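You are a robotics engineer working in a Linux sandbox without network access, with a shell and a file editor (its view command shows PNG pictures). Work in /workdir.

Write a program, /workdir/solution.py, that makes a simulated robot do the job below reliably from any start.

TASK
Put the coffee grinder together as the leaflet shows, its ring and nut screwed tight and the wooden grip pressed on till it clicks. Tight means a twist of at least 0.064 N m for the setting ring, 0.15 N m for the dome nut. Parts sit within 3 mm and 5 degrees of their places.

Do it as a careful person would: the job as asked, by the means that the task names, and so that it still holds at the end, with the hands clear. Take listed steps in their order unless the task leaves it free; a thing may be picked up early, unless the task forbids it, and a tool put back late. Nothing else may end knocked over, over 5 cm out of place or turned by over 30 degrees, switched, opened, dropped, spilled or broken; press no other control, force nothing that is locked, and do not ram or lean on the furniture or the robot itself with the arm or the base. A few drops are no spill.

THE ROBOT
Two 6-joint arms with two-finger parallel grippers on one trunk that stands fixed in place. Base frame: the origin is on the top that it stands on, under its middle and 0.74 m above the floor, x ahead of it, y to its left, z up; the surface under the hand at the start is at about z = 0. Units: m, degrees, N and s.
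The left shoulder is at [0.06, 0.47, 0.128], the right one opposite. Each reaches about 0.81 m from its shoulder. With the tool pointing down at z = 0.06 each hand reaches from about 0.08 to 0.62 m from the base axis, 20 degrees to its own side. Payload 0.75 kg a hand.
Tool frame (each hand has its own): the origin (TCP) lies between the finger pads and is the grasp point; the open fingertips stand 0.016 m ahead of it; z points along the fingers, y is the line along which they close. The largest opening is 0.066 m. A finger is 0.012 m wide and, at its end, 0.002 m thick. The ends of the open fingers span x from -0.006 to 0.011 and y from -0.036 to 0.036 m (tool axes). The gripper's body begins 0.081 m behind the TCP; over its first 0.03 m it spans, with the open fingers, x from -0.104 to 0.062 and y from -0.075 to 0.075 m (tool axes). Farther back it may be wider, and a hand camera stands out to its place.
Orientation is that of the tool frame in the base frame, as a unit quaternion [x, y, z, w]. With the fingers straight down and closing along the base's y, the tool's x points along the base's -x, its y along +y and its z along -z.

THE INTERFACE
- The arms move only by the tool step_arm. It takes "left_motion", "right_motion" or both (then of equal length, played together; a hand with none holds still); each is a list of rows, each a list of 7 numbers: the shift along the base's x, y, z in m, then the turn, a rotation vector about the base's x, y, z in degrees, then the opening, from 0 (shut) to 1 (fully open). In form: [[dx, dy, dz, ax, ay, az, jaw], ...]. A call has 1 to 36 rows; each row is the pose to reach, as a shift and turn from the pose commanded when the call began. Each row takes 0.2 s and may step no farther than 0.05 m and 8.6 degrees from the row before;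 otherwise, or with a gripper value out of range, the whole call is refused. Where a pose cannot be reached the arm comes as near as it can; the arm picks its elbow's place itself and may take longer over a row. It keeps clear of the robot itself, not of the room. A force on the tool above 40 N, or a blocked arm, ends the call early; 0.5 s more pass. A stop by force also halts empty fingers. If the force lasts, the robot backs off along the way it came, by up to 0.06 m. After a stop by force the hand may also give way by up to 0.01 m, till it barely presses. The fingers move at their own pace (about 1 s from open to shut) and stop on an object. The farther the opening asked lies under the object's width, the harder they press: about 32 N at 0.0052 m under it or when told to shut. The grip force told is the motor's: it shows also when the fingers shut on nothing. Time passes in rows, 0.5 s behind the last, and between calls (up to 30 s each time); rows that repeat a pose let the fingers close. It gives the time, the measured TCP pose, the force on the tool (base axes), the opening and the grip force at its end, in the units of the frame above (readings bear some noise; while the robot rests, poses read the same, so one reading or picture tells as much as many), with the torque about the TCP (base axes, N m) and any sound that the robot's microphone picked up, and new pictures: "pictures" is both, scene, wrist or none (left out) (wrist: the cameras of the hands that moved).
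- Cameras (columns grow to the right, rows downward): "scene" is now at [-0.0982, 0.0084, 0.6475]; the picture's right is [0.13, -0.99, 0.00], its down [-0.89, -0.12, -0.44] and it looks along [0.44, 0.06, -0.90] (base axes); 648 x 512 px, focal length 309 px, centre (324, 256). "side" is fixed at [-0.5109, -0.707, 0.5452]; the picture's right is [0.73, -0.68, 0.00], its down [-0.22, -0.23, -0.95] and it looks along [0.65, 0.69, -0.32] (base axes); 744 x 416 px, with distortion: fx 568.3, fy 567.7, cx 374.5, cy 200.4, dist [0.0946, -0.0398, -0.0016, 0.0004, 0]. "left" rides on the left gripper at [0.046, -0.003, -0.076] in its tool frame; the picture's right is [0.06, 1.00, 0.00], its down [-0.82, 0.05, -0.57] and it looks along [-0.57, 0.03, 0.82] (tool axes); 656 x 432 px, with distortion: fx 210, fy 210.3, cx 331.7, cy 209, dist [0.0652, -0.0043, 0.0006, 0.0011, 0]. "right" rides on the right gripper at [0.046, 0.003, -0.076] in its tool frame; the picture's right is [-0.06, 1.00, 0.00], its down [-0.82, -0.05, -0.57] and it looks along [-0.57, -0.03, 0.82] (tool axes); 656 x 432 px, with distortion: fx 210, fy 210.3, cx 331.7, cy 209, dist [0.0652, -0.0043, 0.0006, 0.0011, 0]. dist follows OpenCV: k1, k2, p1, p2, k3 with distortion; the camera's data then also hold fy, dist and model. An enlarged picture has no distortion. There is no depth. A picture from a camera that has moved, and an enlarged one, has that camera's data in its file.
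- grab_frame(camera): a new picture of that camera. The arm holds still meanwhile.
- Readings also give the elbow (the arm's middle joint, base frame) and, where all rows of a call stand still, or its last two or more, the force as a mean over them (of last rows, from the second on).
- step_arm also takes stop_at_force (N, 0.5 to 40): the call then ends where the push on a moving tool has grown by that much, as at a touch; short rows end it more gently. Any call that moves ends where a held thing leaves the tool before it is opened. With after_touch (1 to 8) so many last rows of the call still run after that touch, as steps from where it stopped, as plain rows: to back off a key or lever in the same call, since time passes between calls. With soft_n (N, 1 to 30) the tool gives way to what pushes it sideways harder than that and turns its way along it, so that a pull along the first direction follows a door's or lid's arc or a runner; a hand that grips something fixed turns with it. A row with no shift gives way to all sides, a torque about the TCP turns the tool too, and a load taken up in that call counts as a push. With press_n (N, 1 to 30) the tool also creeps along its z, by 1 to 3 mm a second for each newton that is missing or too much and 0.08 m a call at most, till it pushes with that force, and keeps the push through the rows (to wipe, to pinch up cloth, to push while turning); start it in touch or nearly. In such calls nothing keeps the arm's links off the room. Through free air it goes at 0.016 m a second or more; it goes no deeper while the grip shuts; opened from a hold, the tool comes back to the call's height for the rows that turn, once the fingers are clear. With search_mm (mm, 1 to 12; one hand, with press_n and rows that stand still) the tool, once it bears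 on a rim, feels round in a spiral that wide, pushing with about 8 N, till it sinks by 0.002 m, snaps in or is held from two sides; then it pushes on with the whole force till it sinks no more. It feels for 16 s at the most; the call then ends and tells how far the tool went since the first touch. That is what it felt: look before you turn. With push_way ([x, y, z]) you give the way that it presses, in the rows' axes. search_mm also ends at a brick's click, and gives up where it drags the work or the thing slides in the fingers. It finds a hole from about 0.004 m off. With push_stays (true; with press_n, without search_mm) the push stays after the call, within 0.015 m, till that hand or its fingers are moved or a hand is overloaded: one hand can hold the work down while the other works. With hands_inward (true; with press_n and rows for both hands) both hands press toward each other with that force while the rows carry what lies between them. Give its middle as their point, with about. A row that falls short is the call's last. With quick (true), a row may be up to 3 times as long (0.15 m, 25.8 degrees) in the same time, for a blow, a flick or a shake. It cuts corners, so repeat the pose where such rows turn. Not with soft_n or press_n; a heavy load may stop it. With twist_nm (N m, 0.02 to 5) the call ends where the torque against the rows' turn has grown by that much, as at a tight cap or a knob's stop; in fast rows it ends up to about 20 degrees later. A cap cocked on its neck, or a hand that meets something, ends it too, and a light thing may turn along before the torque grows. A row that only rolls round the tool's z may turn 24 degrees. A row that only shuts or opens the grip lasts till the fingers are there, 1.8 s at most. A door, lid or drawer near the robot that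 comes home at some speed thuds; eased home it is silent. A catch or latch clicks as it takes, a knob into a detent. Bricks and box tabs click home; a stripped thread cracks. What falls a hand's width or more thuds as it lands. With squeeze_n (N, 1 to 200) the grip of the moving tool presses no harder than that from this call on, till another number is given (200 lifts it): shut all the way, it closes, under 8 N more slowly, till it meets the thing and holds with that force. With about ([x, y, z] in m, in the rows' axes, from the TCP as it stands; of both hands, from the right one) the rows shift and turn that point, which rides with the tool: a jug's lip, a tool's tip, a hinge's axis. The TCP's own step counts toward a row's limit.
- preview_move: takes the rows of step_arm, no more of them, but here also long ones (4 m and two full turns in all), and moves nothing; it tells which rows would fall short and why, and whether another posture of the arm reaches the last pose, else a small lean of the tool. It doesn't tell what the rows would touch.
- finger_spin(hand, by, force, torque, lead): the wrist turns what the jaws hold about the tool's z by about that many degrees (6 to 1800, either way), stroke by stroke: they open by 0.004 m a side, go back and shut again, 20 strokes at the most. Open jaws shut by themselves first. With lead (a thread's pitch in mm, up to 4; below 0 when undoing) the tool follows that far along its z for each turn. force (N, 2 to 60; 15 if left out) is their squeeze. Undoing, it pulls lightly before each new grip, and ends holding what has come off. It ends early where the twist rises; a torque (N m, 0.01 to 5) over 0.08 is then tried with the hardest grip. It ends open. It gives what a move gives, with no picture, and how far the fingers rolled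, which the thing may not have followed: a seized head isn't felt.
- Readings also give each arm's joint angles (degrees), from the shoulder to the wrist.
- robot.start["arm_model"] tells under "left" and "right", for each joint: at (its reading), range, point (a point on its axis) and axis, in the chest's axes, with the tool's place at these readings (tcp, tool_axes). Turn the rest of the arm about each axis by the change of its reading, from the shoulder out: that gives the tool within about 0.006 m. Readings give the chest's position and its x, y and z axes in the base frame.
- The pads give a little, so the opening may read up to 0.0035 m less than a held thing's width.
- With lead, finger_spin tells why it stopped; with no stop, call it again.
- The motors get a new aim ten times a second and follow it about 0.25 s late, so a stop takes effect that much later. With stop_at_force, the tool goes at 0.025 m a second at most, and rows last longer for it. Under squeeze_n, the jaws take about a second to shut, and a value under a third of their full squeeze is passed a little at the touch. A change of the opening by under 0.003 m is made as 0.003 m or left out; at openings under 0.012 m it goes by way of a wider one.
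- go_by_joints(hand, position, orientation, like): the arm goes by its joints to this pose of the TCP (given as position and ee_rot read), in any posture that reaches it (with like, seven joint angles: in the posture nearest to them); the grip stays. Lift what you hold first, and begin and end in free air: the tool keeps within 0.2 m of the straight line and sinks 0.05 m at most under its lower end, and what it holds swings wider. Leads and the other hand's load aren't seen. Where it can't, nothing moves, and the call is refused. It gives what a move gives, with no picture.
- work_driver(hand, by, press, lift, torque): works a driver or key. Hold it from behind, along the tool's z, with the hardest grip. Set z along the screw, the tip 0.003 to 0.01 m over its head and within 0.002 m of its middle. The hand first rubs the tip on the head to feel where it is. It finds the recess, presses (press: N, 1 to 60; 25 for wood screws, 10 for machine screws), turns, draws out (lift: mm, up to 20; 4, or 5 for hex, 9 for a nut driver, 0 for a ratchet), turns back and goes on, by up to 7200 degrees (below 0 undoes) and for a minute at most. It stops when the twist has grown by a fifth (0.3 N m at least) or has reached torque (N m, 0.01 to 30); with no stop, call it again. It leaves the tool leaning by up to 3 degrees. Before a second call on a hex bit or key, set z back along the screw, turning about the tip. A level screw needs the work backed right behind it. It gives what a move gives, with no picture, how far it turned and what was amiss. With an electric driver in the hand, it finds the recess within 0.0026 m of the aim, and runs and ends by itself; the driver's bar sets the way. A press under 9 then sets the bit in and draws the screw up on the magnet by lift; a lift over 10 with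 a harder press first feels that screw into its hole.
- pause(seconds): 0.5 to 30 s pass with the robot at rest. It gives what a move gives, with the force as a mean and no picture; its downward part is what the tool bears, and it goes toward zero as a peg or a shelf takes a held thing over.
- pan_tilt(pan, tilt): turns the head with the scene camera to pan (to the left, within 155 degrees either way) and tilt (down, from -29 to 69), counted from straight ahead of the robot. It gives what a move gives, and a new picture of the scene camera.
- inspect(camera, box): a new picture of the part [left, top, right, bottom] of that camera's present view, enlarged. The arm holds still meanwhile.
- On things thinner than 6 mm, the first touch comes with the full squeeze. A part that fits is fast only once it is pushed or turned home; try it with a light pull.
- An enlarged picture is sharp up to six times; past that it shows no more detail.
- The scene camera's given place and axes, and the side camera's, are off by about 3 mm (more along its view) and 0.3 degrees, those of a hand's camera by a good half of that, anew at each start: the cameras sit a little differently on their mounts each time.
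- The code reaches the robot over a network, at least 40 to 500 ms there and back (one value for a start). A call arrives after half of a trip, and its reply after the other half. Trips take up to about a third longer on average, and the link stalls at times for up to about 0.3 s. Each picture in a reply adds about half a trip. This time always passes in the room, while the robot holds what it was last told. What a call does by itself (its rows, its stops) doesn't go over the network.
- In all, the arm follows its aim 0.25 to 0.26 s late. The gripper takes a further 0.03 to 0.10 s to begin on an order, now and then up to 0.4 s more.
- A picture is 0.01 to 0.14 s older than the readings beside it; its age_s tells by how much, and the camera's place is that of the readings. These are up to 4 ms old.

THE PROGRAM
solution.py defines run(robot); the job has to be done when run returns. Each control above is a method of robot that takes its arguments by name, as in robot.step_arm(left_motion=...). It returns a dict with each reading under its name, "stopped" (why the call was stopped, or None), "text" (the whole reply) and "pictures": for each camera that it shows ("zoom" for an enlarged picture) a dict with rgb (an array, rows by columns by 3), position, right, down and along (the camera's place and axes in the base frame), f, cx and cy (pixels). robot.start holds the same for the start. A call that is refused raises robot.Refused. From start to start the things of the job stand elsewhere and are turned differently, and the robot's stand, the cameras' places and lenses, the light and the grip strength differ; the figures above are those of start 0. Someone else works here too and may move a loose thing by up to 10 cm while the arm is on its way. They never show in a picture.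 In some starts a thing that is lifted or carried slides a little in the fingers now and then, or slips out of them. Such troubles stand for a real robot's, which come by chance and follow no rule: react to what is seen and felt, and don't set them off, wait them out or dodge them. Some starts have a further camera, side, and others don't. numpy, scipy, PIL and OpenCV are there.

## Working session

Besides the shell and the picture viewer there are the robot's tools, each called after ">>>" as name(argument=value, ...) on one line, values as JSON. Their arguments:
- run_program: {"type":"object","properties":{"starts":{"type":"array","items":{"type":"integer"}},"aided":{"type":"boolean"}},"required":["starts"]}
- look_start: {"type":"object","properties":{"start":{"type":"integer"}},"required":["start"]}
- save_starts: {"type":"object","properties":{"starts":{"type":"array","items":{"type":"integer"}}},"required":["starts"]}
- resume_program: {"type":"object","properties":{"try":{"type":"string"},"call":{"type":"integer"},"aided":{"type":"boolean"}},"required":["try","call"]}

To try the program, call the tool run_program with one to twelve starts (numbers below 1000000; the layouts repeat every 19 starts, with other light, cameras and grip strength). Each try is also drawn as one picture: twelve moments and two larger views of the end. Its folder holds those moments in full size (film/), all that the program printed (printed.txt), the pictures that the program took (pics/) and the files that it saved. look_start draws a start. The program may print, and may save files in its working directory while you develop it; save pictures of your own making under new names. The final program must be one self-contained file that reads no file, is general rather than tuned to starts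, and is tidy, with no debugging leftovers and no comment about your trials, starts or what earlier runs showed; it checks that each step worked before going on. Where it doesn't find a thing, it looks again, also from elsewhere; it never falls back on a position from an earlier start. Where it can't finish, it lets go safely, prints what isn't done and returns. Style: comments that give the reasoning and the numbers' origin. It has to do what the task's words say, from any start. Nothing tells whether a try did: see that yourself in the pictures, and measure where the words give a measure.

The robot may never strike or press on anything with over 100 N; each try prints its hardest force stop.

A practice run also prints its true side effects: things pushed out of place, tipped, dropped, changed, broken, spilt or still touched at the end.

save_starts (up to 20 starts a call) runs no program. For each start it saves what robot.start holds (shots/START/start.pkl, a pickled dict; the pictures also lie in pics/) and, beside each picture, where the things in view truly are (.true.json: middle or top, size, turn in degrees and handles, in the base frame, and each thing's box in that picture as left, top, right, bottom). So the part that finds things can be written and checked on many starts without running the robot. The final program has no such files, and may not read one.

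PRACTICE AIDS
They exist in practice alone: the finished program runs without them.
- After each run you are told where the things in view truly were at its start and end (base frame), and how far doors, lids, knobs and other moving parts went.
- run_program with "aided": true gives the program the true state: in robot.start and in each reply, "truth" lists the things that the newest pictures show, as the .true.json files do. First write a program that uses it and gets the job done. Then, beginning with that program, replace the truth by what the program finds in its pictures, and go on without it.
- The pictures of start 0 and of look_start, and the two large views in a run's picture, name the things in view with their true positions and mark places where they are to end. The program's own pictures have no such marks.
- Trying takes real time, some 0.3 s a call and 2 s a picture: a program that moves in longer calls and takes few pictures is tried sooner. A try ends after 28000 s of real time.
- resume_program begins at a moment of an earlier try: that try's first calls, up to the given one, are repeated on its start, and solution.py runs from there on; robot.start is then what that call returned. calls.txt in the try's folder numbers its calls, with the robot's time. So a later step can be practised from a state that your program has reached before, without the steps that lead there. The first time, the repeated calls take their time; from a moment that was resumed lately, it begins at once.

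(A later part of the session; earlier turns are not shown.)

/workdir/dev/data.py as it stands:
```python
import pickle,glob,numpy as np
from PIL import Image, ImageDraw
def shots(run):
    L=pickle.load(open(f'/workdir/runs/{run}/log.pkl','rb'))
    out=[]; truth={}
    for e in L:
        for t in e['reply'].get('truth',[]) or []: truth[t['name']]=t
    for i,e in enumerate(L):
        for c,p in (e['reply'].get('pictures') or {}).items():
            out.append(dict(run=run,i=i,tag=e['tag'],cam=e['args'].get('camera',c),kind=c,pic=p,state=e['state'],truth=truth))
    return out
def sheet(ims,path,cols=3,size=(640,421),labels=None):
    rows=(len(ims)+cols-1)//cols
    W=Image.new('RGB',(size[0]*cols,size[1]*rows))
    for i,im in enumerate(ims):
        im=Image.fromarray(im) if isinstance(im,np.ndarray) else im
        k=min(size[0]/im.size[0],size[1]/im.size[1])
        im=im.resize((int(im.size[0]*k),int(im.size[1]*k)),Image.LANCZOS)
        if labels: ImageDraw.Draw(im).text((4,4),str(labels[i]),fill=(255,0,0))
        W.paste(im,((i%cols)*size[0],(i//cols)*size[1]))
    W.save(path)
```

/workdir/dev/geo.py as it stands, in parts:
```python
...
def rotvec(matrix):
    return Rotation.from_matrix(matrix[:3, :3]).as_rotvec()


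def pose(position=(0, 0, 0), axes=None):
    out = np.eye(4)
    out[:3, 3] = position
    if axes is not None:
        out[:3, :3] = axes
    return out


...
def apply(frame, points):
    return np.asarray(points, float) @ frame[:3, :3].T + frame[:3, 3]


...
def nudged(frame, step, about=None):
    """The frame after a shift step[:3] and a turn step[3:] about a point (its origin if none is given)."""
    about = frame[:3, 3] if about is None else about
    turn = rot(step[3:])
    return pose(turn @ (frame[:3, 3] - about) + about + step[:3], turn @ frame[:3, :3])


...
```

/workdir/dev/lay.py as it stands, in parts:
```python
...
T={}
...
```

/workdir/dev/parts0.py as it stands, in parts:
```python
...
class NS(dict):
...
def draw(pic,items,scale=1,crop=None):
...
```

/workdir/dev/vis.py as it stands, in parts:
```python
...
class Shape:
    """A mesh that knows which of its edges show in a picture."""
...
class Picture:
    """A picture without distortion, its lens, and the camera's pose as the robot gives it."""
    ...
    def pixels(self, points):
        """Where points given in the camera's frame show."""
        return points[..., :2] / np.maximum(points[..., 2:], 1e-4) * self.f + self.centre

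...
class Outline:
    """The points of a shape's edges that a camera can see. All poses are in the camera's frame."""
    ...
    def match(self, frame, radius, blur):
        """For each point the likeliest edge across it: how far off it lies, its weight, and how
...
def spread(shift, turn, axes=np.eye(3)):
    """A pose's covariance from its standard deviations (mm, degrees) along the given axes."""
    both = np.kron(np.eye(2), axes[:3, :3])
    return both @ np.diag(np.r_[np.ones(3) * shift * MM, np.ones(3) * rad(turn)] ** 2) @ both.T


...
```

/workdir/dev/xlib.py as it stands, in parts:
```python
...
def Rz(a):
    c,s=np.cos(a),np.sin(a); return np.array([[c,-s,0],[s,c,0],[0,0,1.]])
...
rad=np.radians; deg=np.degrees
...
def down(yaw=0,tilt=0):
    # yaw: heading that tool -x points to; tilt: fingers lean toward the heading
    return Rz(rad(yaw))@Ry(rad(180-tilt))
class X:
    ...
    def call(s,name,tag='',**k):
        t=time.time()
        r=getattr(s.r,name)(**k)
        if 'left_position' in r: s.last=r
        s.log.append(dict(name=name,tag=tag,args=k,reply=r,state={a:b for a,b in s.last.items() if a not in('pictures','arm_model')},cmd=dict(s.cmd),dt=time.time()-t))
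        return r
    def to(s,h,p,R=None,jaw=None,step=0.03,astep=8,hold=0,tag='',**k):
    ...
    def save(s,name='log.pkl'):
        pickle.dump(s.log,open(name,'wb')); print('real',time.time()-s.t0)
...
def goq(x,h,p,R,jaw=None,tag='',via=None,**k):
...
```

View /workdir/pics/a.png

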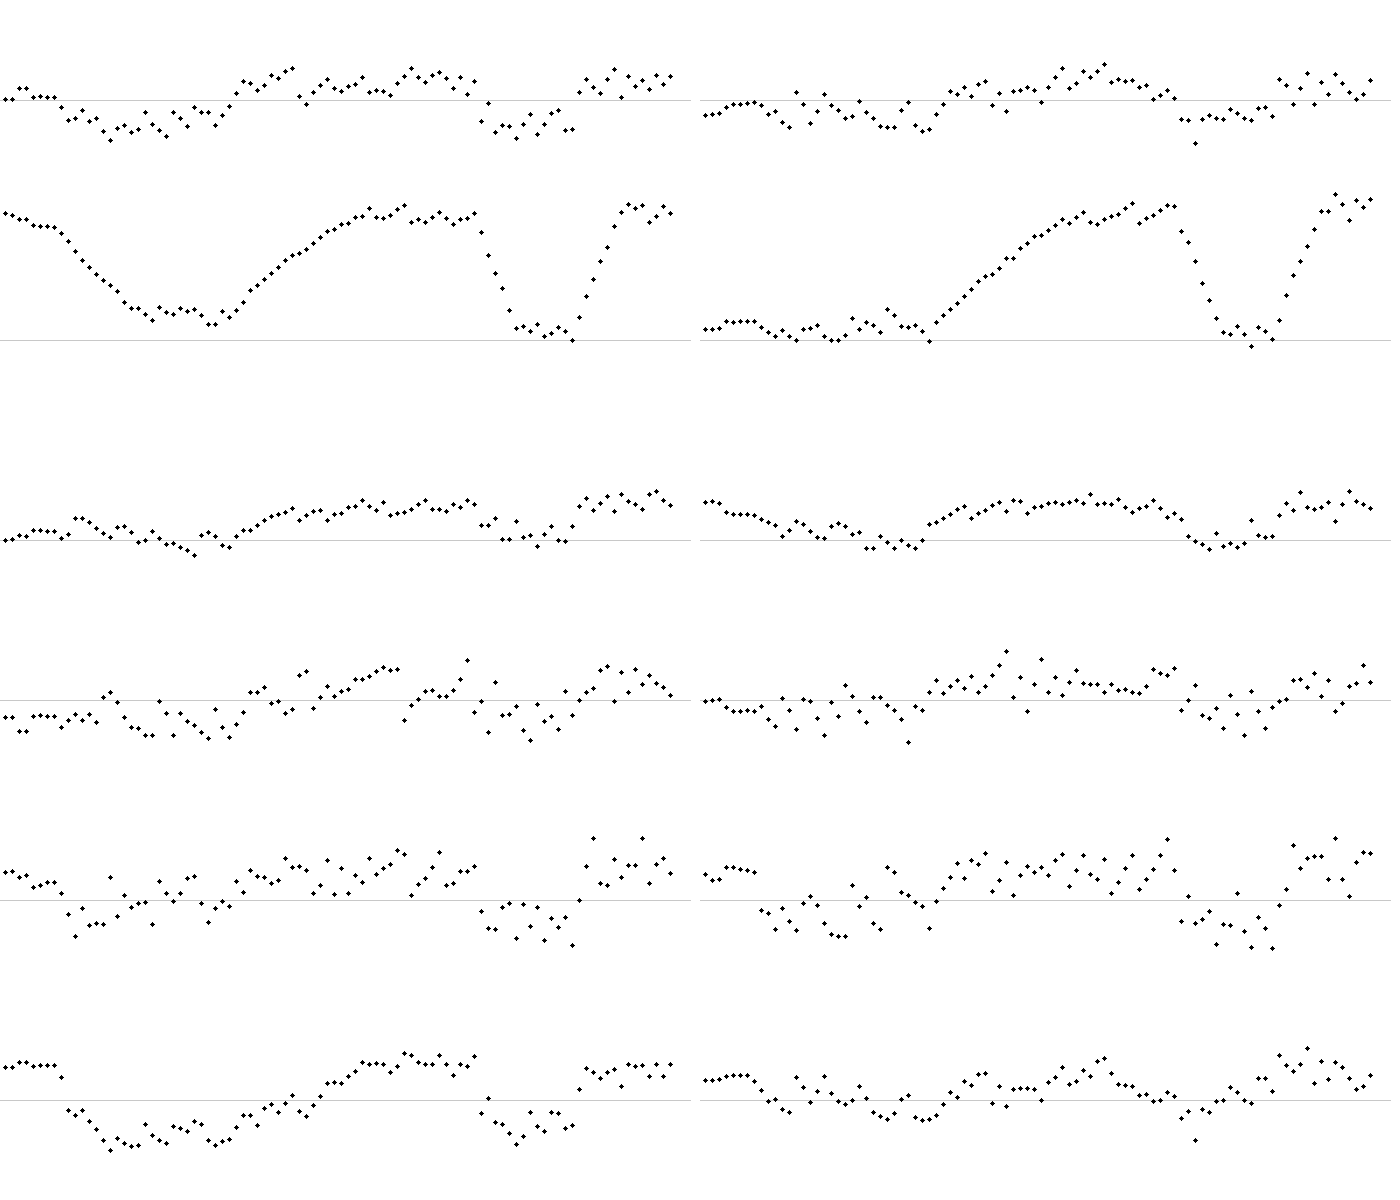

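```bash
cd /workdir/dev; cat > /tmp/v.py <<'E'
import sys; sys.path.insert(0,'/workdir/dev')
from data import *
S=shots('006_start3')
P=[s for s in S if 'pair' in s['tag']]
print([(s['i'],s['tag'],s['cam'],s['kind']) for s in P])
sheet([s['pic']['rgb'] for s in P][:9],'/workdir/pics/a.png',3,(640,421))
E
python3 /tmp/v.py; grep -n -A12 pair e3.py | head -40
```

```text
[(75, 'pair', 'scene', 'scene'), (75, 'pair', 'right', 'right'), (76, 'pair', 'side', 'side'), (77, 'pair', 'scene', 'scene')]
39:    goq(x,'right',[0.25,-0.16,0.24],down(90,55),pictures='both',tag='pair')
40:    x.call('grab_frame',camera='side',tag='pair') if 'side' in robot.start['pictures'] else None
41:    P=x.call('grab_frame',camera='scene',tag='pair')['pictures']['scene']
42-    zoom('scene',P,[0.25,0.12,0.32],110,'gripper')
43-    x.save()
```

View /workdir/pics/a.png

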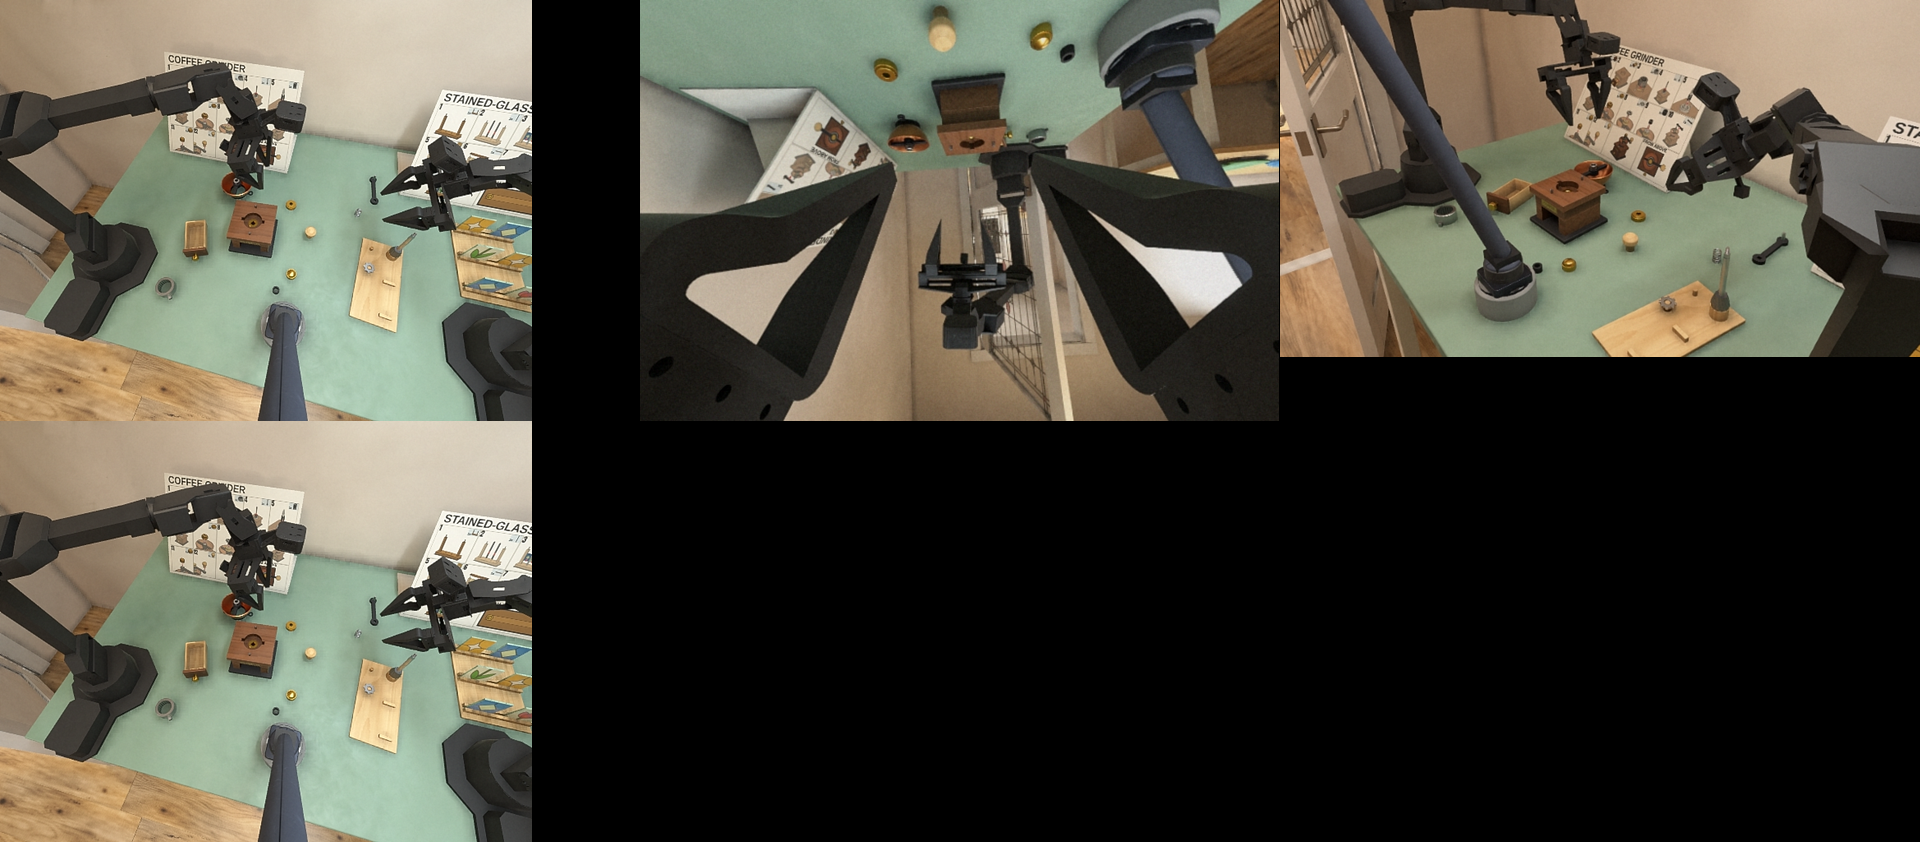

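```bash
cd /workdir/dev; cat > e6.py <<'E'
def run(robot):
    x=X(robot)
    goq(x,'right',[0.25,-0.2,0.26],down(90,30)); goq(x,'right',[0.25,-0.07,0.24],down(90,75))
    for roll in (0,90,180-30,-90+40):
        goq(x,'left',[0.25,0.12,0.25],down(-90)@Rz(rad(roll+(30 if roll==150 else -40 if roll==-50 else 0))),jaw=1 if roll!=150 else 0.3)
        x.call('pause',seconds=1)
        x.call('inspect',camera='right',box=[181,20,481,218],tag=f'g{roll}')
        x.call('inspect',camera='right',box=[271,70,391,150],tag=f'g{roll}')
    goq(x,'right',[0.25,-0.3,0.26],down(60,30))
    goq(x,'left',[0.2,0.2,0.2],down(-60))
    for j in (1,0.5,0.2,0):
        x.to('left',x.cmd['left'][0],jaw=j,hold=5)
        x.call('grab_frame',camera='left',tag=f'own{j}')
        x.call('inspect',camera='left',box=[231,130,431,262],tag=f'own{j}')
    x.save()
E
cat xlib.py e6.py > ../solution.py
```

```text
(no output)
```

>>> run_program(starts=[7], aided=true)

```text
start 7: the program ran to its end; ended at 46 s after 33 calls; force stops 0; side effects: none; picture: runs/009_start7/film.png
truly, at the start (base frame, m): grinder body middle [0.264, 0.134, 0.049], turned -19.0 degrees; grounds drawer middle [0.191, 0.281, 0.02], turned -105.0 degrees; ring burr middle [0.223, 0.455, 0.012], turned -177.0 degrees; burr shaft middle [0.496, -0.16, 0.075], turned -127.0 degrees; spring middle [0.283, 0.017, 0.012], turned 116.0 degrees; copper hopper middle [0.422, 0.289, 0.03], turned -32.0 degrees; star washer middle [0.481, -0.08, 0.02], turned -127.0 degrees; spacer middle [0.384, 0.068, 0.007], turned 165.0 degrees; crank middle [0.391, -0.117, 0.021], turned 66.0 degrees; setting ring middle [0.392, 0.186, 0.007], turned -143.0 degrees; dome nut middle [0.087, 0.062, 0.01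], turned 144.0 degrees; wooden grip middle [0.402, -0.311, 0.018], turned -150.0 degrees; parts board middle [0.447, -0.092, 0.015], turned -127.0 degrees; grinder leaflet middle [0.609, 0.34, 0.133], turned -90.0 degrees; blue pane middle [0.25, -0.407, 0.046], turned -90.0 degrees; leaf pane middle [0.335, -0.407, 0.046], turned -90.0 degrees
truly, at the end (base frame, m): grinder body middle [0.264, 0.134, 0.049], turned -19.0 degrees; grounds drawer middle [0.191, 0.281, 0.02], turned -105.0 degrees; ring burr middle [0.223, 0.455, 0.012], turned -177.0 degrees; burr shaft middle [0.496, -0.16, 0.075], turned -127.0 degrees; spring middle [0.283, 0.017, 0.012], turned 116.0 degrees; copper hopper middle [0.422, 0.289, 0.03], turned -32.0 degrees; star washer middle [0.481, -0.08, 0.02], turned -127.0 degrees; spacer middle [0.384, 0.068, 0.007], turned 165.0 degrees; crank middle [0.391, -0.117, 0.021], turned 66.0 degrees; setting ring middle [0.392, 0.186, 0.007], turned -143.0 degrees; dome nut middle [0.087, 0.062, 0.01], turned 144.0 degrees; wooden grip middle [0.402, -0.311, 0.018], turned -150.0 degrees; blue pane middle [0.25, -0.407, 0.046], turned -90.0 degrees; leaf pane middle [0.335, -0.407, 0.046], turned -90.0 degrees; tulip pane middle [0.25, -0.493, 0.046], turned -90.0 degrees; amber pane middle [0.42, -0.407, 0.046], turned -90.0 degrees
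real 66.69818758964539
```

```bash
cd /workdir/dev; cat > /tmp/v.py <<'E'
import sys; sys.path.insert(0,'/workdir/dev')
from data import *; from vis import *
S=shots('009_start7')
# reproject each view onto the plane through the left tool that faces the camera, with a 10 mm grid
ims=[]
for s in S:
    if s['tag'][0]=='g' and s['pic']['f']<600:
        p=Picture(s['pic']); st=s['state']; T=pose(st['left_position'],Rotation.from_quat(st['left_ee_rot']).as_matrix())
        ax=1 if s['tag'] in('g0','g150') else 0
        u,v=np.meshgrid(np.arange(-120,120,0.5),np.arange(-200,40,0.5)); P=np.zeros(u.shape+(3,)); P[...,ax]=u; P[...,2]=v
        px=p.pixels(apply(inv(p.pose)@T,P*MM)).astype(np.float32)
        im=cv2.remap(p.rgb,px[...,0],px[...,1],cv2.INTER_CUBIC); im=(255*(im/255)**0.6).astype(np.uint8)
        im[::40,::4]=(255,0,0); im[::4,::40]=(255,0,0); im[400,::2]=(0,0,255); im[::2,240]=(0,0,255)
        ims.append(im); print(s['tag'],apply(inv(T),p.pose[:3,3]))
sheet(ims,'/workdir/pics/a.png',4,(480,480))
sheet([s['pic']['rgb'] for s in S if s['tag'][0]=='o'],'/workdir/pics/b.png',4,(480,316))
E
python3 /tmp/v.py
```

```text
g0 [-0.28128995 -0.00386675  0.03247358]
g90 [-0.00375586  0.28207138  0.0252079 ]
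g150 [0.28119286 0.00115382 0.02185622]
g-50 [ 0.00430324 -0.27795813  0.0242192 ]
```

View /workdir/pics/a.png

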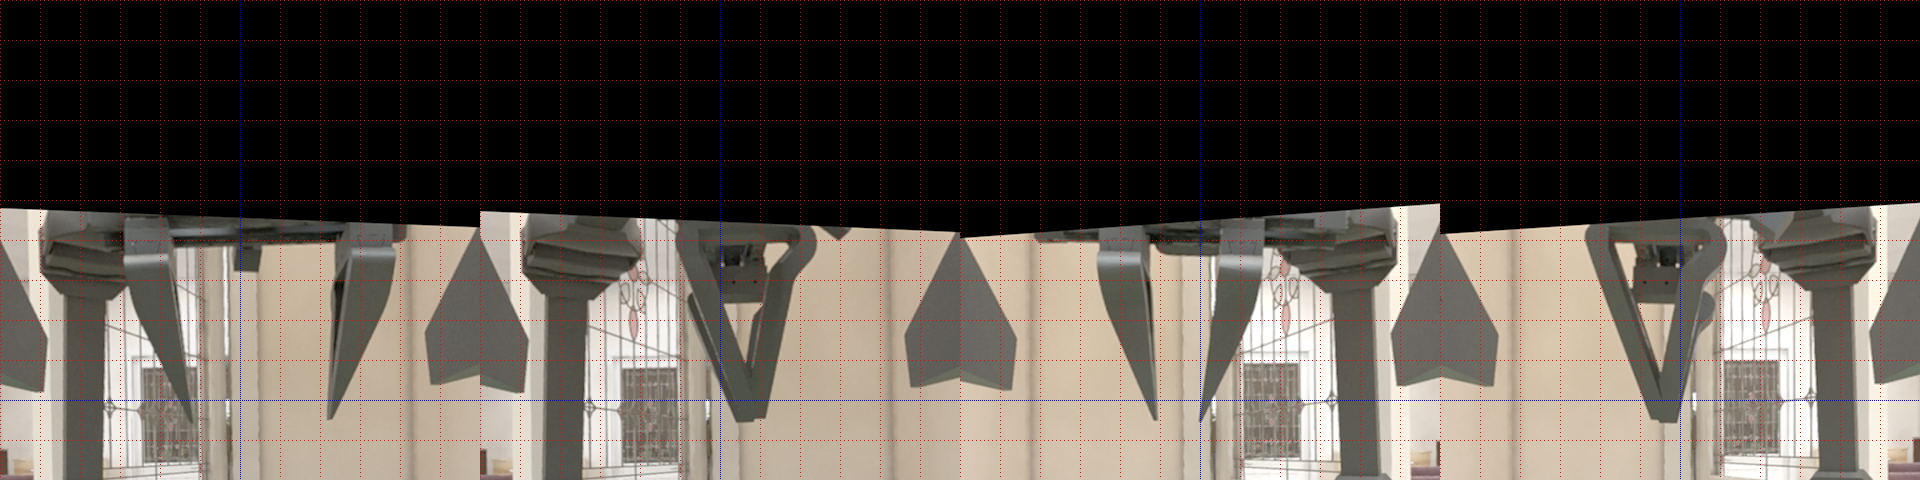

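View /workdir/pics/b.png

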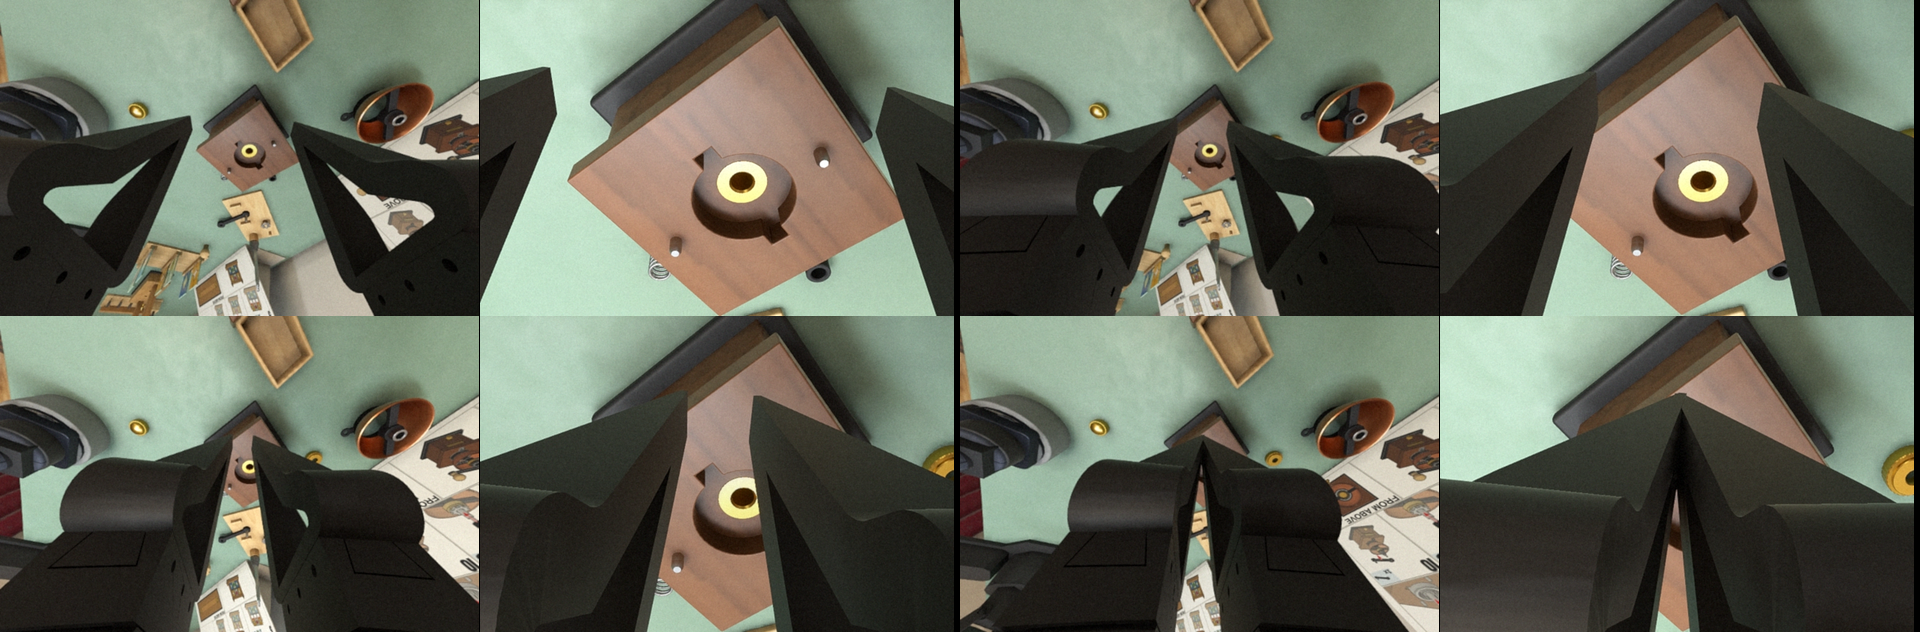

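```bash
cd /workdir/dev; cat > ffit.py <<'E'
from sfit import *
import parts0
def tool(st,h): return pose(st[h+'_position'],Rotation.from_quat(st[h+'_ee_rot']).as_matrix())
def finger(p,w):
    sec=lambda z,x0,x1,a,b:[(x0,a,z),(x1,a,z),(x1,b,z),(x0,b,z)]
    S=np.array([sec(-40,p.mx0,p.mx1,p.mi,p.mo),sec(p.tz,p.tx0,p.tx1,p.ti,p.to)])
    S=np.r_[S,np.tile(S[-1].mean(0),(1,4,1))]; S[...,1]+=w/2
    return [S,(S*[1,-1,1])[:,::-1]]
d=dict(tz=16,tx0=-3,tx1=9.5,ti=0,to=2,mx0=-21,mx1=20,mi=2.8,mo=17)
V=[]
for k in range(19):
    st=pickle.load(open(f'/workdir/shots/{k}/start.pkl','rb'))
    for h in ('left','right'):
        pic=Picture(st['pictures'][h]); T=inv(pic.pose)@tool(st,h)
        V.append(dict(pics=[(pic,st[h+'_grip_width']*1000)],T=T,T0=T,k=(k,h)))
S=[s for s in shots('009_start7') if s['tag'][0]=='o']
pics=[(Picture(s['pic']),s['state']['left_grip_width']*1000) for s in S[:6]]; T=inv(pics[0][0].pose)@tool(S[0]['state'],'left')
V.append(dict(pics=pics,T=T,T0=T,k='own')); print([w for _,w in pics])
cov=spread(1.5,0.2); keys=list(d); d0=dict(d); sig=np.array([0.3]+[3]*8)
for slack in (4,3,2,1.5,1,1,0.6,0.6,0.4):
    n=len(keys); H=np.zeros((n+6*len(V),)*2); g=np.zeros(n+6*len(V)); H[:n,:n]=np.diag(1/sig**2); g[:n]=[(d0[k]-d[k]) for k in keys]/sig**2
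    for j,v in enumerate(V):
        ix=np.r_[:n,n+6*j:n+6*j+6]; Pi=np.linalg.inv(cov); T=v['T']
        # the error is the camera's, so turn about the camera
        A=np.eye(6); t=T[:3,3]; A[:3,3:]=np.array([[0,t[2],-t[1]],[-t[2],0,t[0]],[t[1],-t[0],0]]); Pi=np.linalg.inv(A@cov@A.T)
        H[np.ix_(ix[n:],ix[n:])]+=Pi; g[ix[n:]]+=Pi@gap(T,v['T0'])
        for pic,w in v['pics']:
            corners=lambda dd:np.concatenate([x.reshape(-1,3) for x in finger(NS(dd),w)])*MM
            sh=Shape(*finger(NS(d),w)); c0=corners(d); D=np.array([(corners({**d,k:d[k]+0.01})-c0)/0.01 for k in keys])
            o=Outline(pic,sh,T,step=2,most=1500); k=o.points[:,2]>-0.03; o.points,o.along,o.keep=o.points[k],o.along[k],o.keep[k]
            radius=max(2.5,slack*MM*pic.f[0]/0.08)
            seen,dist,wt,gain=o.match(T,radius,0.8 if radius<5 else 1.5)
            e=sh.edges[o.picked[0][o.keep]]; sr=o.picked[1][o.keep][None,:,None]
            dp=(D[:,e[:,0]]*(1-sr)+D[:,e[:,1]]*sr)@T[:3,:3].T
            J=np.hstack([np.sum(dp*gain,axis=2).T,gain,np.cross(seen-T[:3,3],gain)])
            v['sc']=(wt*(abs(dist)<1.5)).mean()
            wt=wt/(1+(dist/(0.3*radius))**2)/(0.25*radius)**2*min(1,60/len(wt))
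            H[np.ix_(ix,ix)]+=J.T@(wt[:,None]*J); g[ix]+=J.T@(wt*dist)
    st=np.linalg.solve(H,g)
    for i,k in enumerate(keys): d[k]+=st[i]
    for j,v in enumerate(V): v['T']=nudged(v['T'],st[n+6*j:n+6*j+6])
print({k:round(float(x),2) for k,x in d.items()},np.sqrt(np.diag(np.linalg.inv(H)))[:n])
E=np.array([(inv(v['T'])[:3,3]-inv(v['T0'])[:3,3])*1000 for v in V]); print(E.T); print(E.mean(0),E.std(0)); print(np.array([v['sc'] for v in V]))
v=V[-1]; sheet([draw(p,[(Shape(*finger(NS(d),w)),v['T'],())]) for p,w in v['pics'][1::2]],'../pics/a.png',3,(640,421))
E
python3 ffit.py
```

```text
[65.9, 65.9, 33.0, 33.0, 13.0, 13.0]
{'tz': 16.01, 'tx0': -1.47, 'tx1': 8.64, 'ti': -0.06, 'to': 0.62, 'mx0': -21.61, 'mx1': 19.3, 'mi': 5.53, 'mo': 27.46} [0.2  0.25 0.25 0.04 0.12 0.31 0.25 0.09 0.24]
[[-0.82 -0.3  -1.57 -0.25 -0.93 -0.23  0.45 -1.2  -0.42 -0.25  1.54  0.79 -1.73  2.14 -0.84 -1.88  1.87 -2.65 -0.51 -0.62 -2.16  0.77  0.88 -0.45  2.4   0.55 -1.46  0.01  1.08  0.9   0.11  1.41
  -1.39  1.56 -0.13  1.32  1.81  0.11  0.2 ]
 [-0.89  1.23 -2.26 -1.1   1.35  2.16 -2.86  0.36  1.35  0.07 -0.23 -0.44  2.64 -0.75  0.04  0.8  -1.71 -0.76  1.49 -1.88  0.69  1.04 -3.14 -1.66 -0.2   2.83 -1.57  0.21  0.81 -0.23 -1.83  0.1
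  -0.01  0.4  -0.11  2.39  1.12 -0.39  1.41]
 [-1.9   1.18  1.03 -1.87 -2.38  1.28 -2.81  1.23  1.47  3.11 -0.99 -0.22  2.08 -1.12 -0.72  2.99  0.17  2.33 -0.86  3.12 -0.5  -0.1   1.28 -0.05 -2.74 -0.1  -1.1   0.45 -0.09 -1.19  1.03 -0.67
  -0.42  0.28 -3.73 -1.96 -0.52  2.93 -1.36]]
[ 0.    0.01 -0.04] [1.24 1.44 1.7 ]
[0.87 0.92 0.91 0.95 0.91 0.89 0.93 0.93 0.92 0.95 0.9  0.93 0.93 0.92 0.82 0.93 0.92 0.95 0.89 0.92 0.57 0.86 0.91 0.91 0.9  0.92 0.9  0.86 0.93 0.94 0.9  0.93 0.91 0.9  0.92 0.25 0.89 0.91 0.77]
```

View /workdir/pics/a.png

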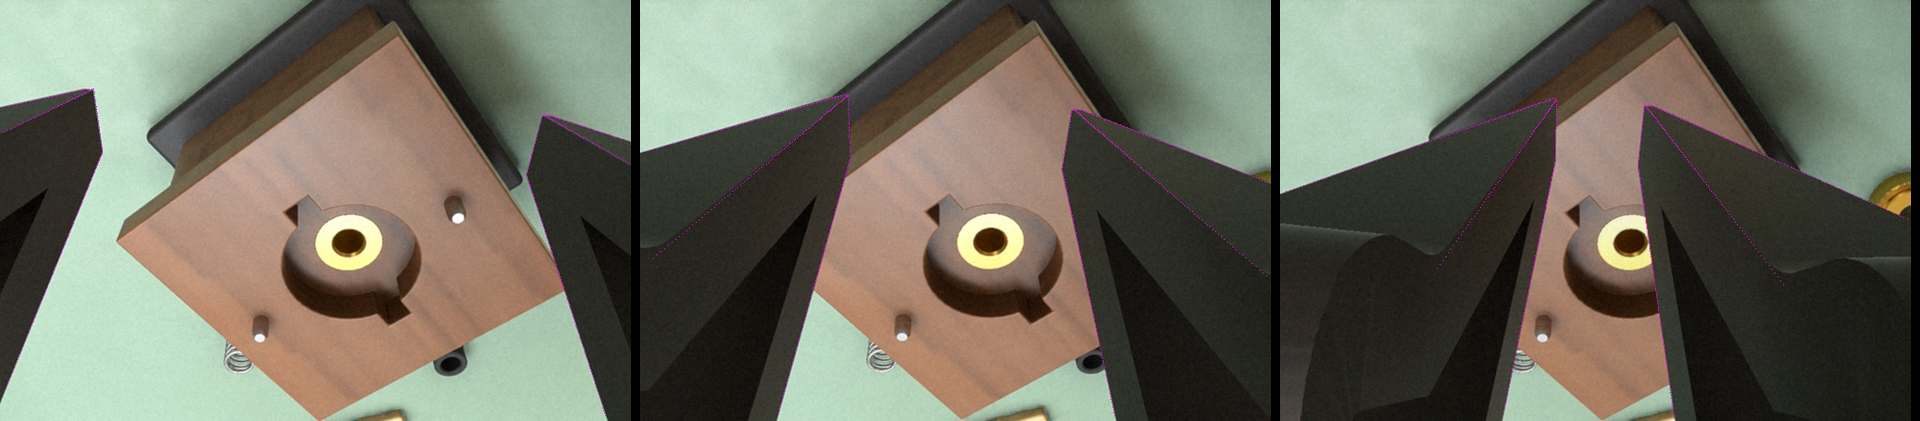

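```bash
cd /workdir/dev; cat > /tmp/v.py <<'E'
import sys; sys.path.insert(0,'/workdir/dev')
from data import *; from vis import *
np.set_printoptions(precision=5,suppress=True,linewidth=200)
S=shots('007_start7')
for s in S[:3]+S[-4:]:
    p=s['pic']; st=s['state']; T=pose(st['left_position'],Rotation.from_quat(st['left_ee_rot']).as_matrix()); M=inv(T)@Picture(p).pose
    print(p['position'],p['right'],M[:3,3]*1000,deg(rotvec(M)))
print({k:v for k,v in p.items() if k!='rgb'})
L=pickle.load(open('/workdir/runs/007_start7/log.pkl','rb')); print([ (e['name'],list(e['reply'].keys())) for e in L if e['name']=='inspect'][0]); print([e['reply']['text'] for e in L if e['name']=='inspect'][0][:600])
st=pickle.load(open('/workdir/shots/3/start.pkl','rb')); print(st.keys()); print(st['arm_model']['left'])
from lay import T
print([ (k,T[k]['grinder leaflet']['centre'],T[k]['grinder leaflet']['size'],T[k]['grinder leaflet']['yaw']) for k in T if 'grinder leaflet' in T[k]])
print({n:(t['centre'],t.get('size')) for n,t in T[0].items() if 'pane' in n or n not in T[13]})
print(sorted({n for k in T for n in T[k]}))
E
python3 /tmp/v.py
```

```text
[0.2361 0.169  0.2431] [0.8208 0.5713 0.0016] [ 47.11897  -4.10977 -75.48021] [-28.0841  -26.33269  83.6878 ]
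[0.2278 0.166  0.2407] [0.8385 0.545  0.0024] [ 47.17276  -4.17107 -75.81657] [-27.97252 -26.31824  83.54394]
[0.2322 0.1677 0.244 ] [0.8282 0.5605 0.004 ] [ 47.25066  -4.09731 -75.41696] [-28.11065 -26.33133  83.56827]
[0.2102 0.1308 0.2725] [-0.0949  0.9955 -0.0039] [ 47.7696   -3.02341 -75.66594] [-28.14704 -26.26675  83.61826]
[0.2275 0.2345 0.2411] [ 0.7365 -0.5582  0.3821] [ 45.5352   -4.22988 -76.0268 ] [-27.98254 -26.35833  83.70387]
[0.2121 0.1596 0.2483] [-0.1532  0.9758 -0.1556] [ 47.75184  -2.62665 -75.3358 ] [-28.17208 -26.34749  83.70691]
[0.3265 0.3957 0.2581] [-0.6909 -0.7127  0.1213] [ 45.57777  -1.83424 -75.38901] [-28.04639 -26.61404  83.55663]
{'position': array([0.3265, 0.3957, 0.2581]), 'right': array([-0.6909, -0.7127,  0.1213]), 'down': array([-0.4175,  0.5304,  0.7378]), 'along': array([-0.5902,  0.4592, -0.6639]), 'f': 870.1, 'cx': 335.3, 'cy': 570.6, 'age_s': 0.042}
('inspect', ['stopped', 'text', '2.79 times; it has an f, cx and cy of its own', 'truth', 'pictures'])
2.79 times; it has an f, cx and cy of its own
dict_keys(['stopped', 'text', 't', 'left_position', 'left_ee_rot', 'left_contact_force', 'left_wrist_torque', 'left_grip_width', 'left_grip_force', 'left_joint angles', 'left_elbow', 'right_position', 'right_ee_rot', 'right_contact_force', 'right_wrist_torque', 'right_grip_width', 'right_grip_force', 'right_joint angles', 'right_elbow', 'chest position', 'chest axes', 'head pan, tilt', 'pictures', 'arm_model'])
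{'at': [51.48, 16.34, 0.0, 61.52, -0.02, 102.94, 51.34], 'range': [[-175.0, 175.0], [-104.0, 70.0], [0.0, 0.0], [2.0, 178.0], [-175.0, 175.0], [-105.0, 126.0], [-175.0, 175.0]], 'point': [[0.06, 0.47, -0.048], [0.06, 0.47, 0.0], [0.06, 0.47, 0.0], [0.1482, 0.3593, 0.2712], [0.2699, 0.2063, 0.3132], [0.3308, 0.1298, 0.3342], [0.3299, 0.131, 0.2295]], 'axis': [[0.0, 0.0, -1.0], [0.7824, 0.6228, 0.0], [0.0, 0.0, 0.0], [0.7824, 0.6228, 0.0], [-0.6089, 0.7649, -0.2103], [0.7823, 0.6229, 0.0004], [0.0084, -0.0112, 0.9999]], 'slides': [False, False, False, False, False, False, False], 'tcp': [0.3292, 0.132, 0.1345], 'tool_axes': [[-1.0, 0.0015, 0.0077], [0.0016, 0.9999, 0.0112], [-0.0076, 0.0112, -0.9999]]}
[(0, [0.593, 0.327, 0.133], [0.42, 0.193, 0.265], -88.0), (1, [0.605, 0.337, 0.133], [0.42, 0.193, 0.265], -88.0), (3, [0.559, 0.29, 0.133], [0.42, 0.193, 0.265], -90.0), (5, [0.528, 0.249, 0.133], [0.42, 0.193, 0.265], -92.0), (6, [0.598, 0.2, 0.133], [0.42, 0.193, 0.265], -86.0), (7, [0.609, 0.34, 0.133], [0.42, 0.193, 0.265], -90.0), (11, [0.559, 0.29, 0.133], [0.42, 0.193, 0.265], -90.0), (13, [0.553, 0.496, 0.133], [0.42, 0.193, 0.265], -89.0), (15, [0.536, 0.345, 0.133], [0.42, 0.193, 0.265], -91.0), (16, [0.596, 0.244, 0.133], [0.42, 0.193, 0.265], -88.0), (17, [0.597, 0.393, 0.133], [0.42, 0.193, 0.265], -89.0), (18, [0.547, 0.26, 0.133], [0.42, 0.193, 0.265], -90.0)]
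{'parts board': ([0.26, -0.118, 0.015], [0.11, 0.22, 0.029]), 'blue pane': ([0.25, -0.407, 0.046], [0.06, 0.004, 0.076]), 'leaf pane': ([0.335, -0.407, 0.046], [0.06, 0.004, 0.076])}
['amber pane', 'blue pane', 'burr shaft', 'copper hopper', 'crank', 'dome nut', 'grinder body', 'grinder leaflet', 'grounds drawer', 'leaf pane', 'parts board', 'ring burr', 'setting ring', 'spacer', 'spring', 'star washer', 'tulip pane', 'window leaflet', 'wooden grip']
```

```bash
cd /workdir/dev; cat > /tmp/v2.py <<'E'
import sys; sys.path.insert(0,'/workdir/dev')
from data import *
ims=[]
for r in (1,3,6,11,18,7):
    S=shots(f'006_start{r}'); ims.append([s for s in S if s['kind']=='scene'][0]['pic']['rgb'])
sheet(ims,'/workdir/pics/a.png',3,(648,512))
E
python3 /tmp/v2.py
```

```text
(no output)
```

View /workdir/pics/a.png

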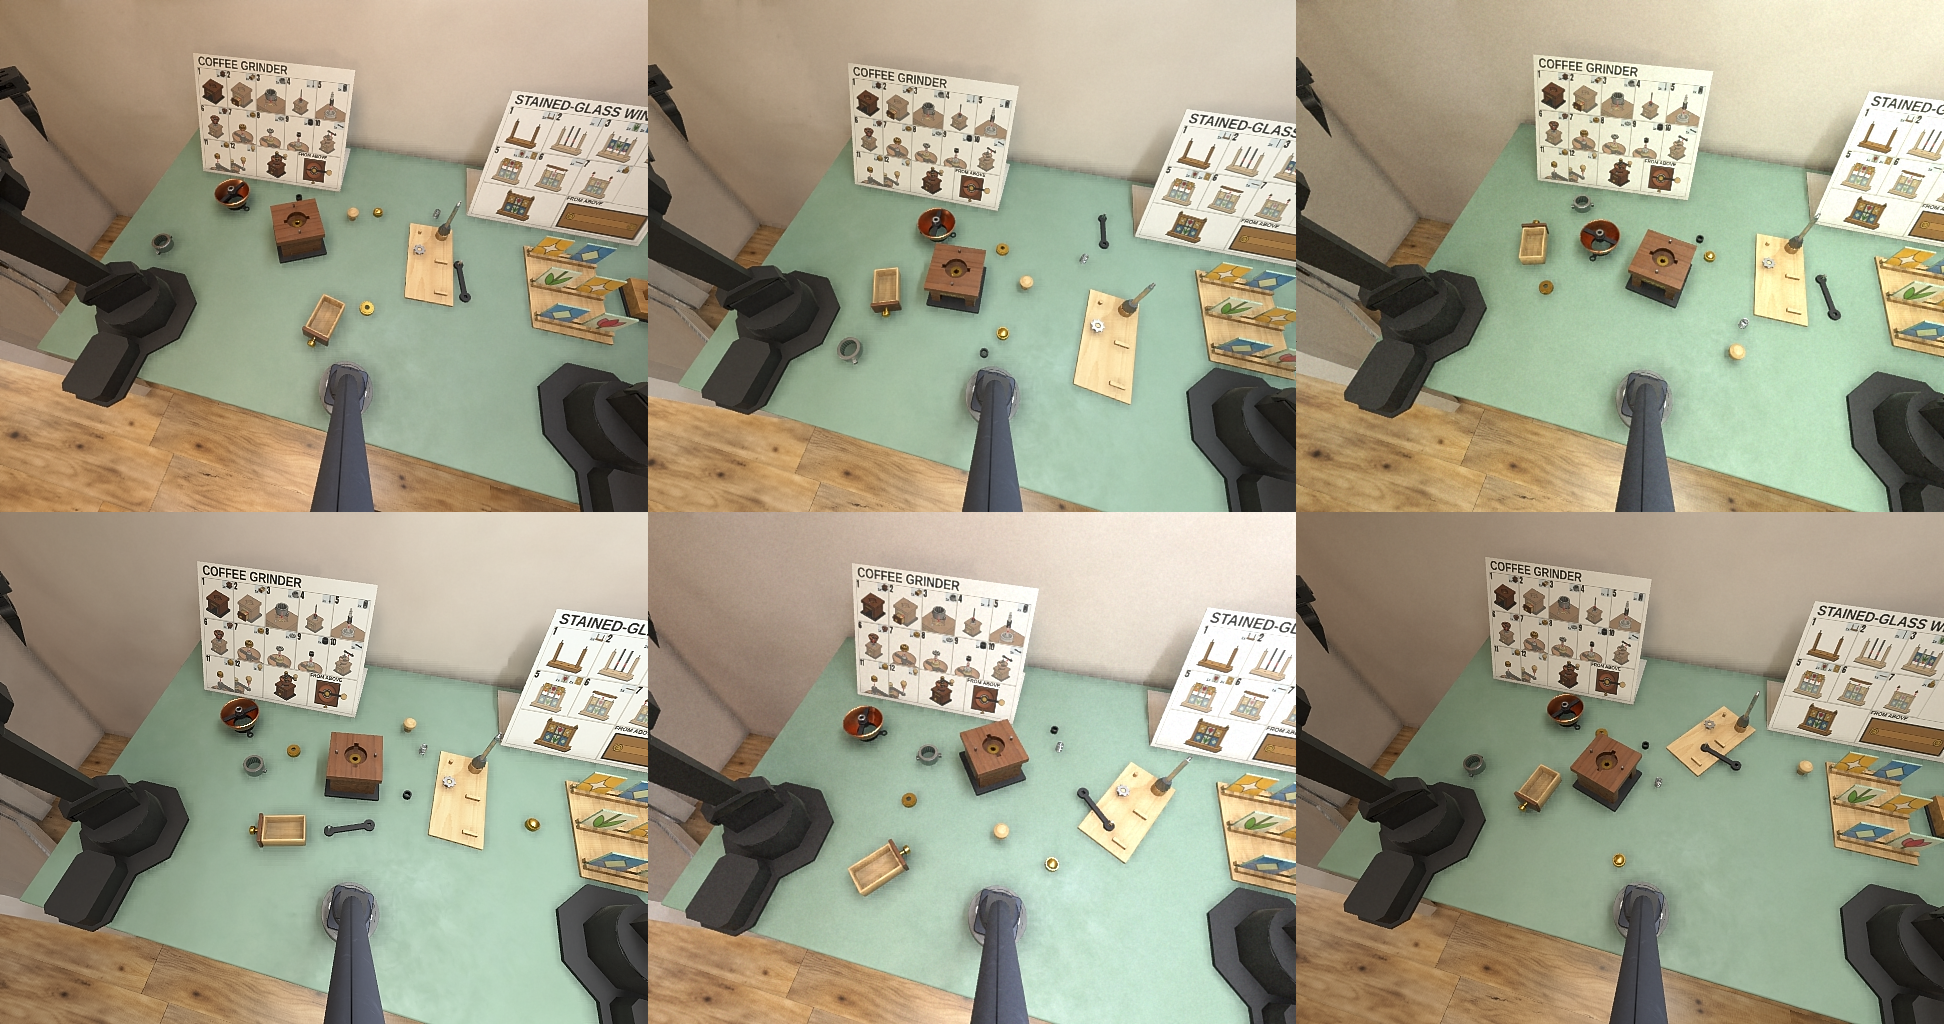

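```bash
cd /workdir/dev; cat > /tmp/v.py <<'E'
import sys; sys.path.insert(0,'/workdir/dev')
from data import *; from vis import *
np.set_printoptions(precision=2,suppress=True,linewidth=200)
for run,h in (('007_start7','left'),('007_start3','left'),('007_start18','left'),('006_start3','left'),('006_start3','right'),('006_start6','right'),('006_start11','right')):
    S=[s for s in shots(run) if s['cam']==h and (s['kind']!='zoom' or run[2]=='7')]
    A=[];b=[];c=[];M0=None
    for s in S:
        st=s['state']; T=pose(st[h+'_position'],Rotation.from_quat(st[h+'_ee_rot']).as_matrix()); M=inv(T)@Picture(s['pic']).pose
        if M0 is None: M0=M
        A.append(np.c_[np.eye(3),T[:3,:3].T]); b.append(M[:3,3]*1000); c.append(deg(gap(M0,M)[3:]))
    A=np.concatenate(A); 
    for y in (b,c):
        y=np.concatenate(y); x=np.linalg.lstsq(A,y,rcond=1e-3)[0]; print(run,h,len(S),x,'res',(y-A@x).reshape(-1,3).std(0),'raw',y.reshape(-1,3).std(0))
M=[]
for k in range(19):
    st=pickle.load(open(f'/workdir/shots/{k}/start.pkl','rb')); r=[]
    for h in('left','right'):
        T=pose(st[h+'_position'],Rotation.from_quat(st[h+'_ee_rot']).as_matrix()); m=inv(T)@Picture(st['pictures'][h]).pose; r+=[*m[:3,3]*1000,*deg(rotvec(m))]
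    M.append(r)
print(np.mean(M,0)); print(np.std(M,0))
E
python3 /tmp/v.py
```

```text
007_start7 left 41 [ 46.46  -2.77 -76.14  -1.4   -0.02  -0.58] res [0.18 0.21 0.14] raw [0.8  0.63 0.21]
007_start7 left 41 [ 0.09 -0.07  0.03  0.12  0.01  0.09] res [0.05 0.05 0.04] raw [0.08 0.08 0.05]
007_start3 left 44 [ 46.52  -2.85 -76.17   0.04   1.    -0.34] res [0.17 0.23 0.28] raw [0.59 0.54 0.33]
007_start3 left 44 [ 0.07  0.2  -0.02 -0.1  -0.02  0.07] res [0.08 0.06 0.06] raw [0.1  0.08 0.05]
007_start18 left 45 [ 46.45  -2.8  -76.06   0.43  -0.83  -0.3 ] res [0.17 0.16 0.25] raw [0.54 0.52 0.3 ]
007_start18 left 45 [ 0.01 -0.04  0.09  0.02 -0.01  0.1 ] res [0.04 0.06 0.05] raw [0.05 0.07 0.05]
006_start3 left 5 [ 46.28  -2.95 -76.48   0.13   1.31  -1.89] res [0.22 0.25 0.44] raw [0.26 0.63 0.56]
006_start3 left 5 [-0.01  0.02 -0.28 -0.03  0.03 -0.25] res [0.02 0.04 0.05] raw [0.06 0.04 0.05]
006_start3 right 6 [ 46.4    3.13 -74.99  -0.57  -0.62  -0.03] res [0.28 0.24 0.58] raw [0.37 0.36 0.72]
006_start3 right 6 [-0.05 -0.1  -0.06 -0.1  -0.   -0.08] res [0.03 0.02 0.03] raw [0.03 0.05 0.04]
006_start6 right 8 [ 46.21   2.49 -76.19   0.48   0.16  -0.43] res [0.15 0.15 0.34] raw [0.2  0.38 0.35]
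006_start6 right 8 [-0.    0.15  0.09  0.07 -0.05  0.06] res [0.05 0.06 0.04] raw [0.06 0.07 0.04]
006_start11 right 6 [ 46.48   2.83 -75.38  -0.02   0.61   0.17] res [0.28 0.17 0.31] raw [0.39 0.33 0.28]
006_start11 right 6 [ 0.02  0.06  0.19  0.09 -0.02  0.14] res [0.06 0.02 0.05] raw [0.06 0.04 0.05]
[ 46.56  -2.88 -75.7  -28.1  -26.4   83.62  46.38   2.63 -76.23 -26.85 -28.52  90.21]
[0.83 0.88 0.15 0.08 0.07 0.04 0.56 0.54 0.15 0.06 0.08 0.05]
```

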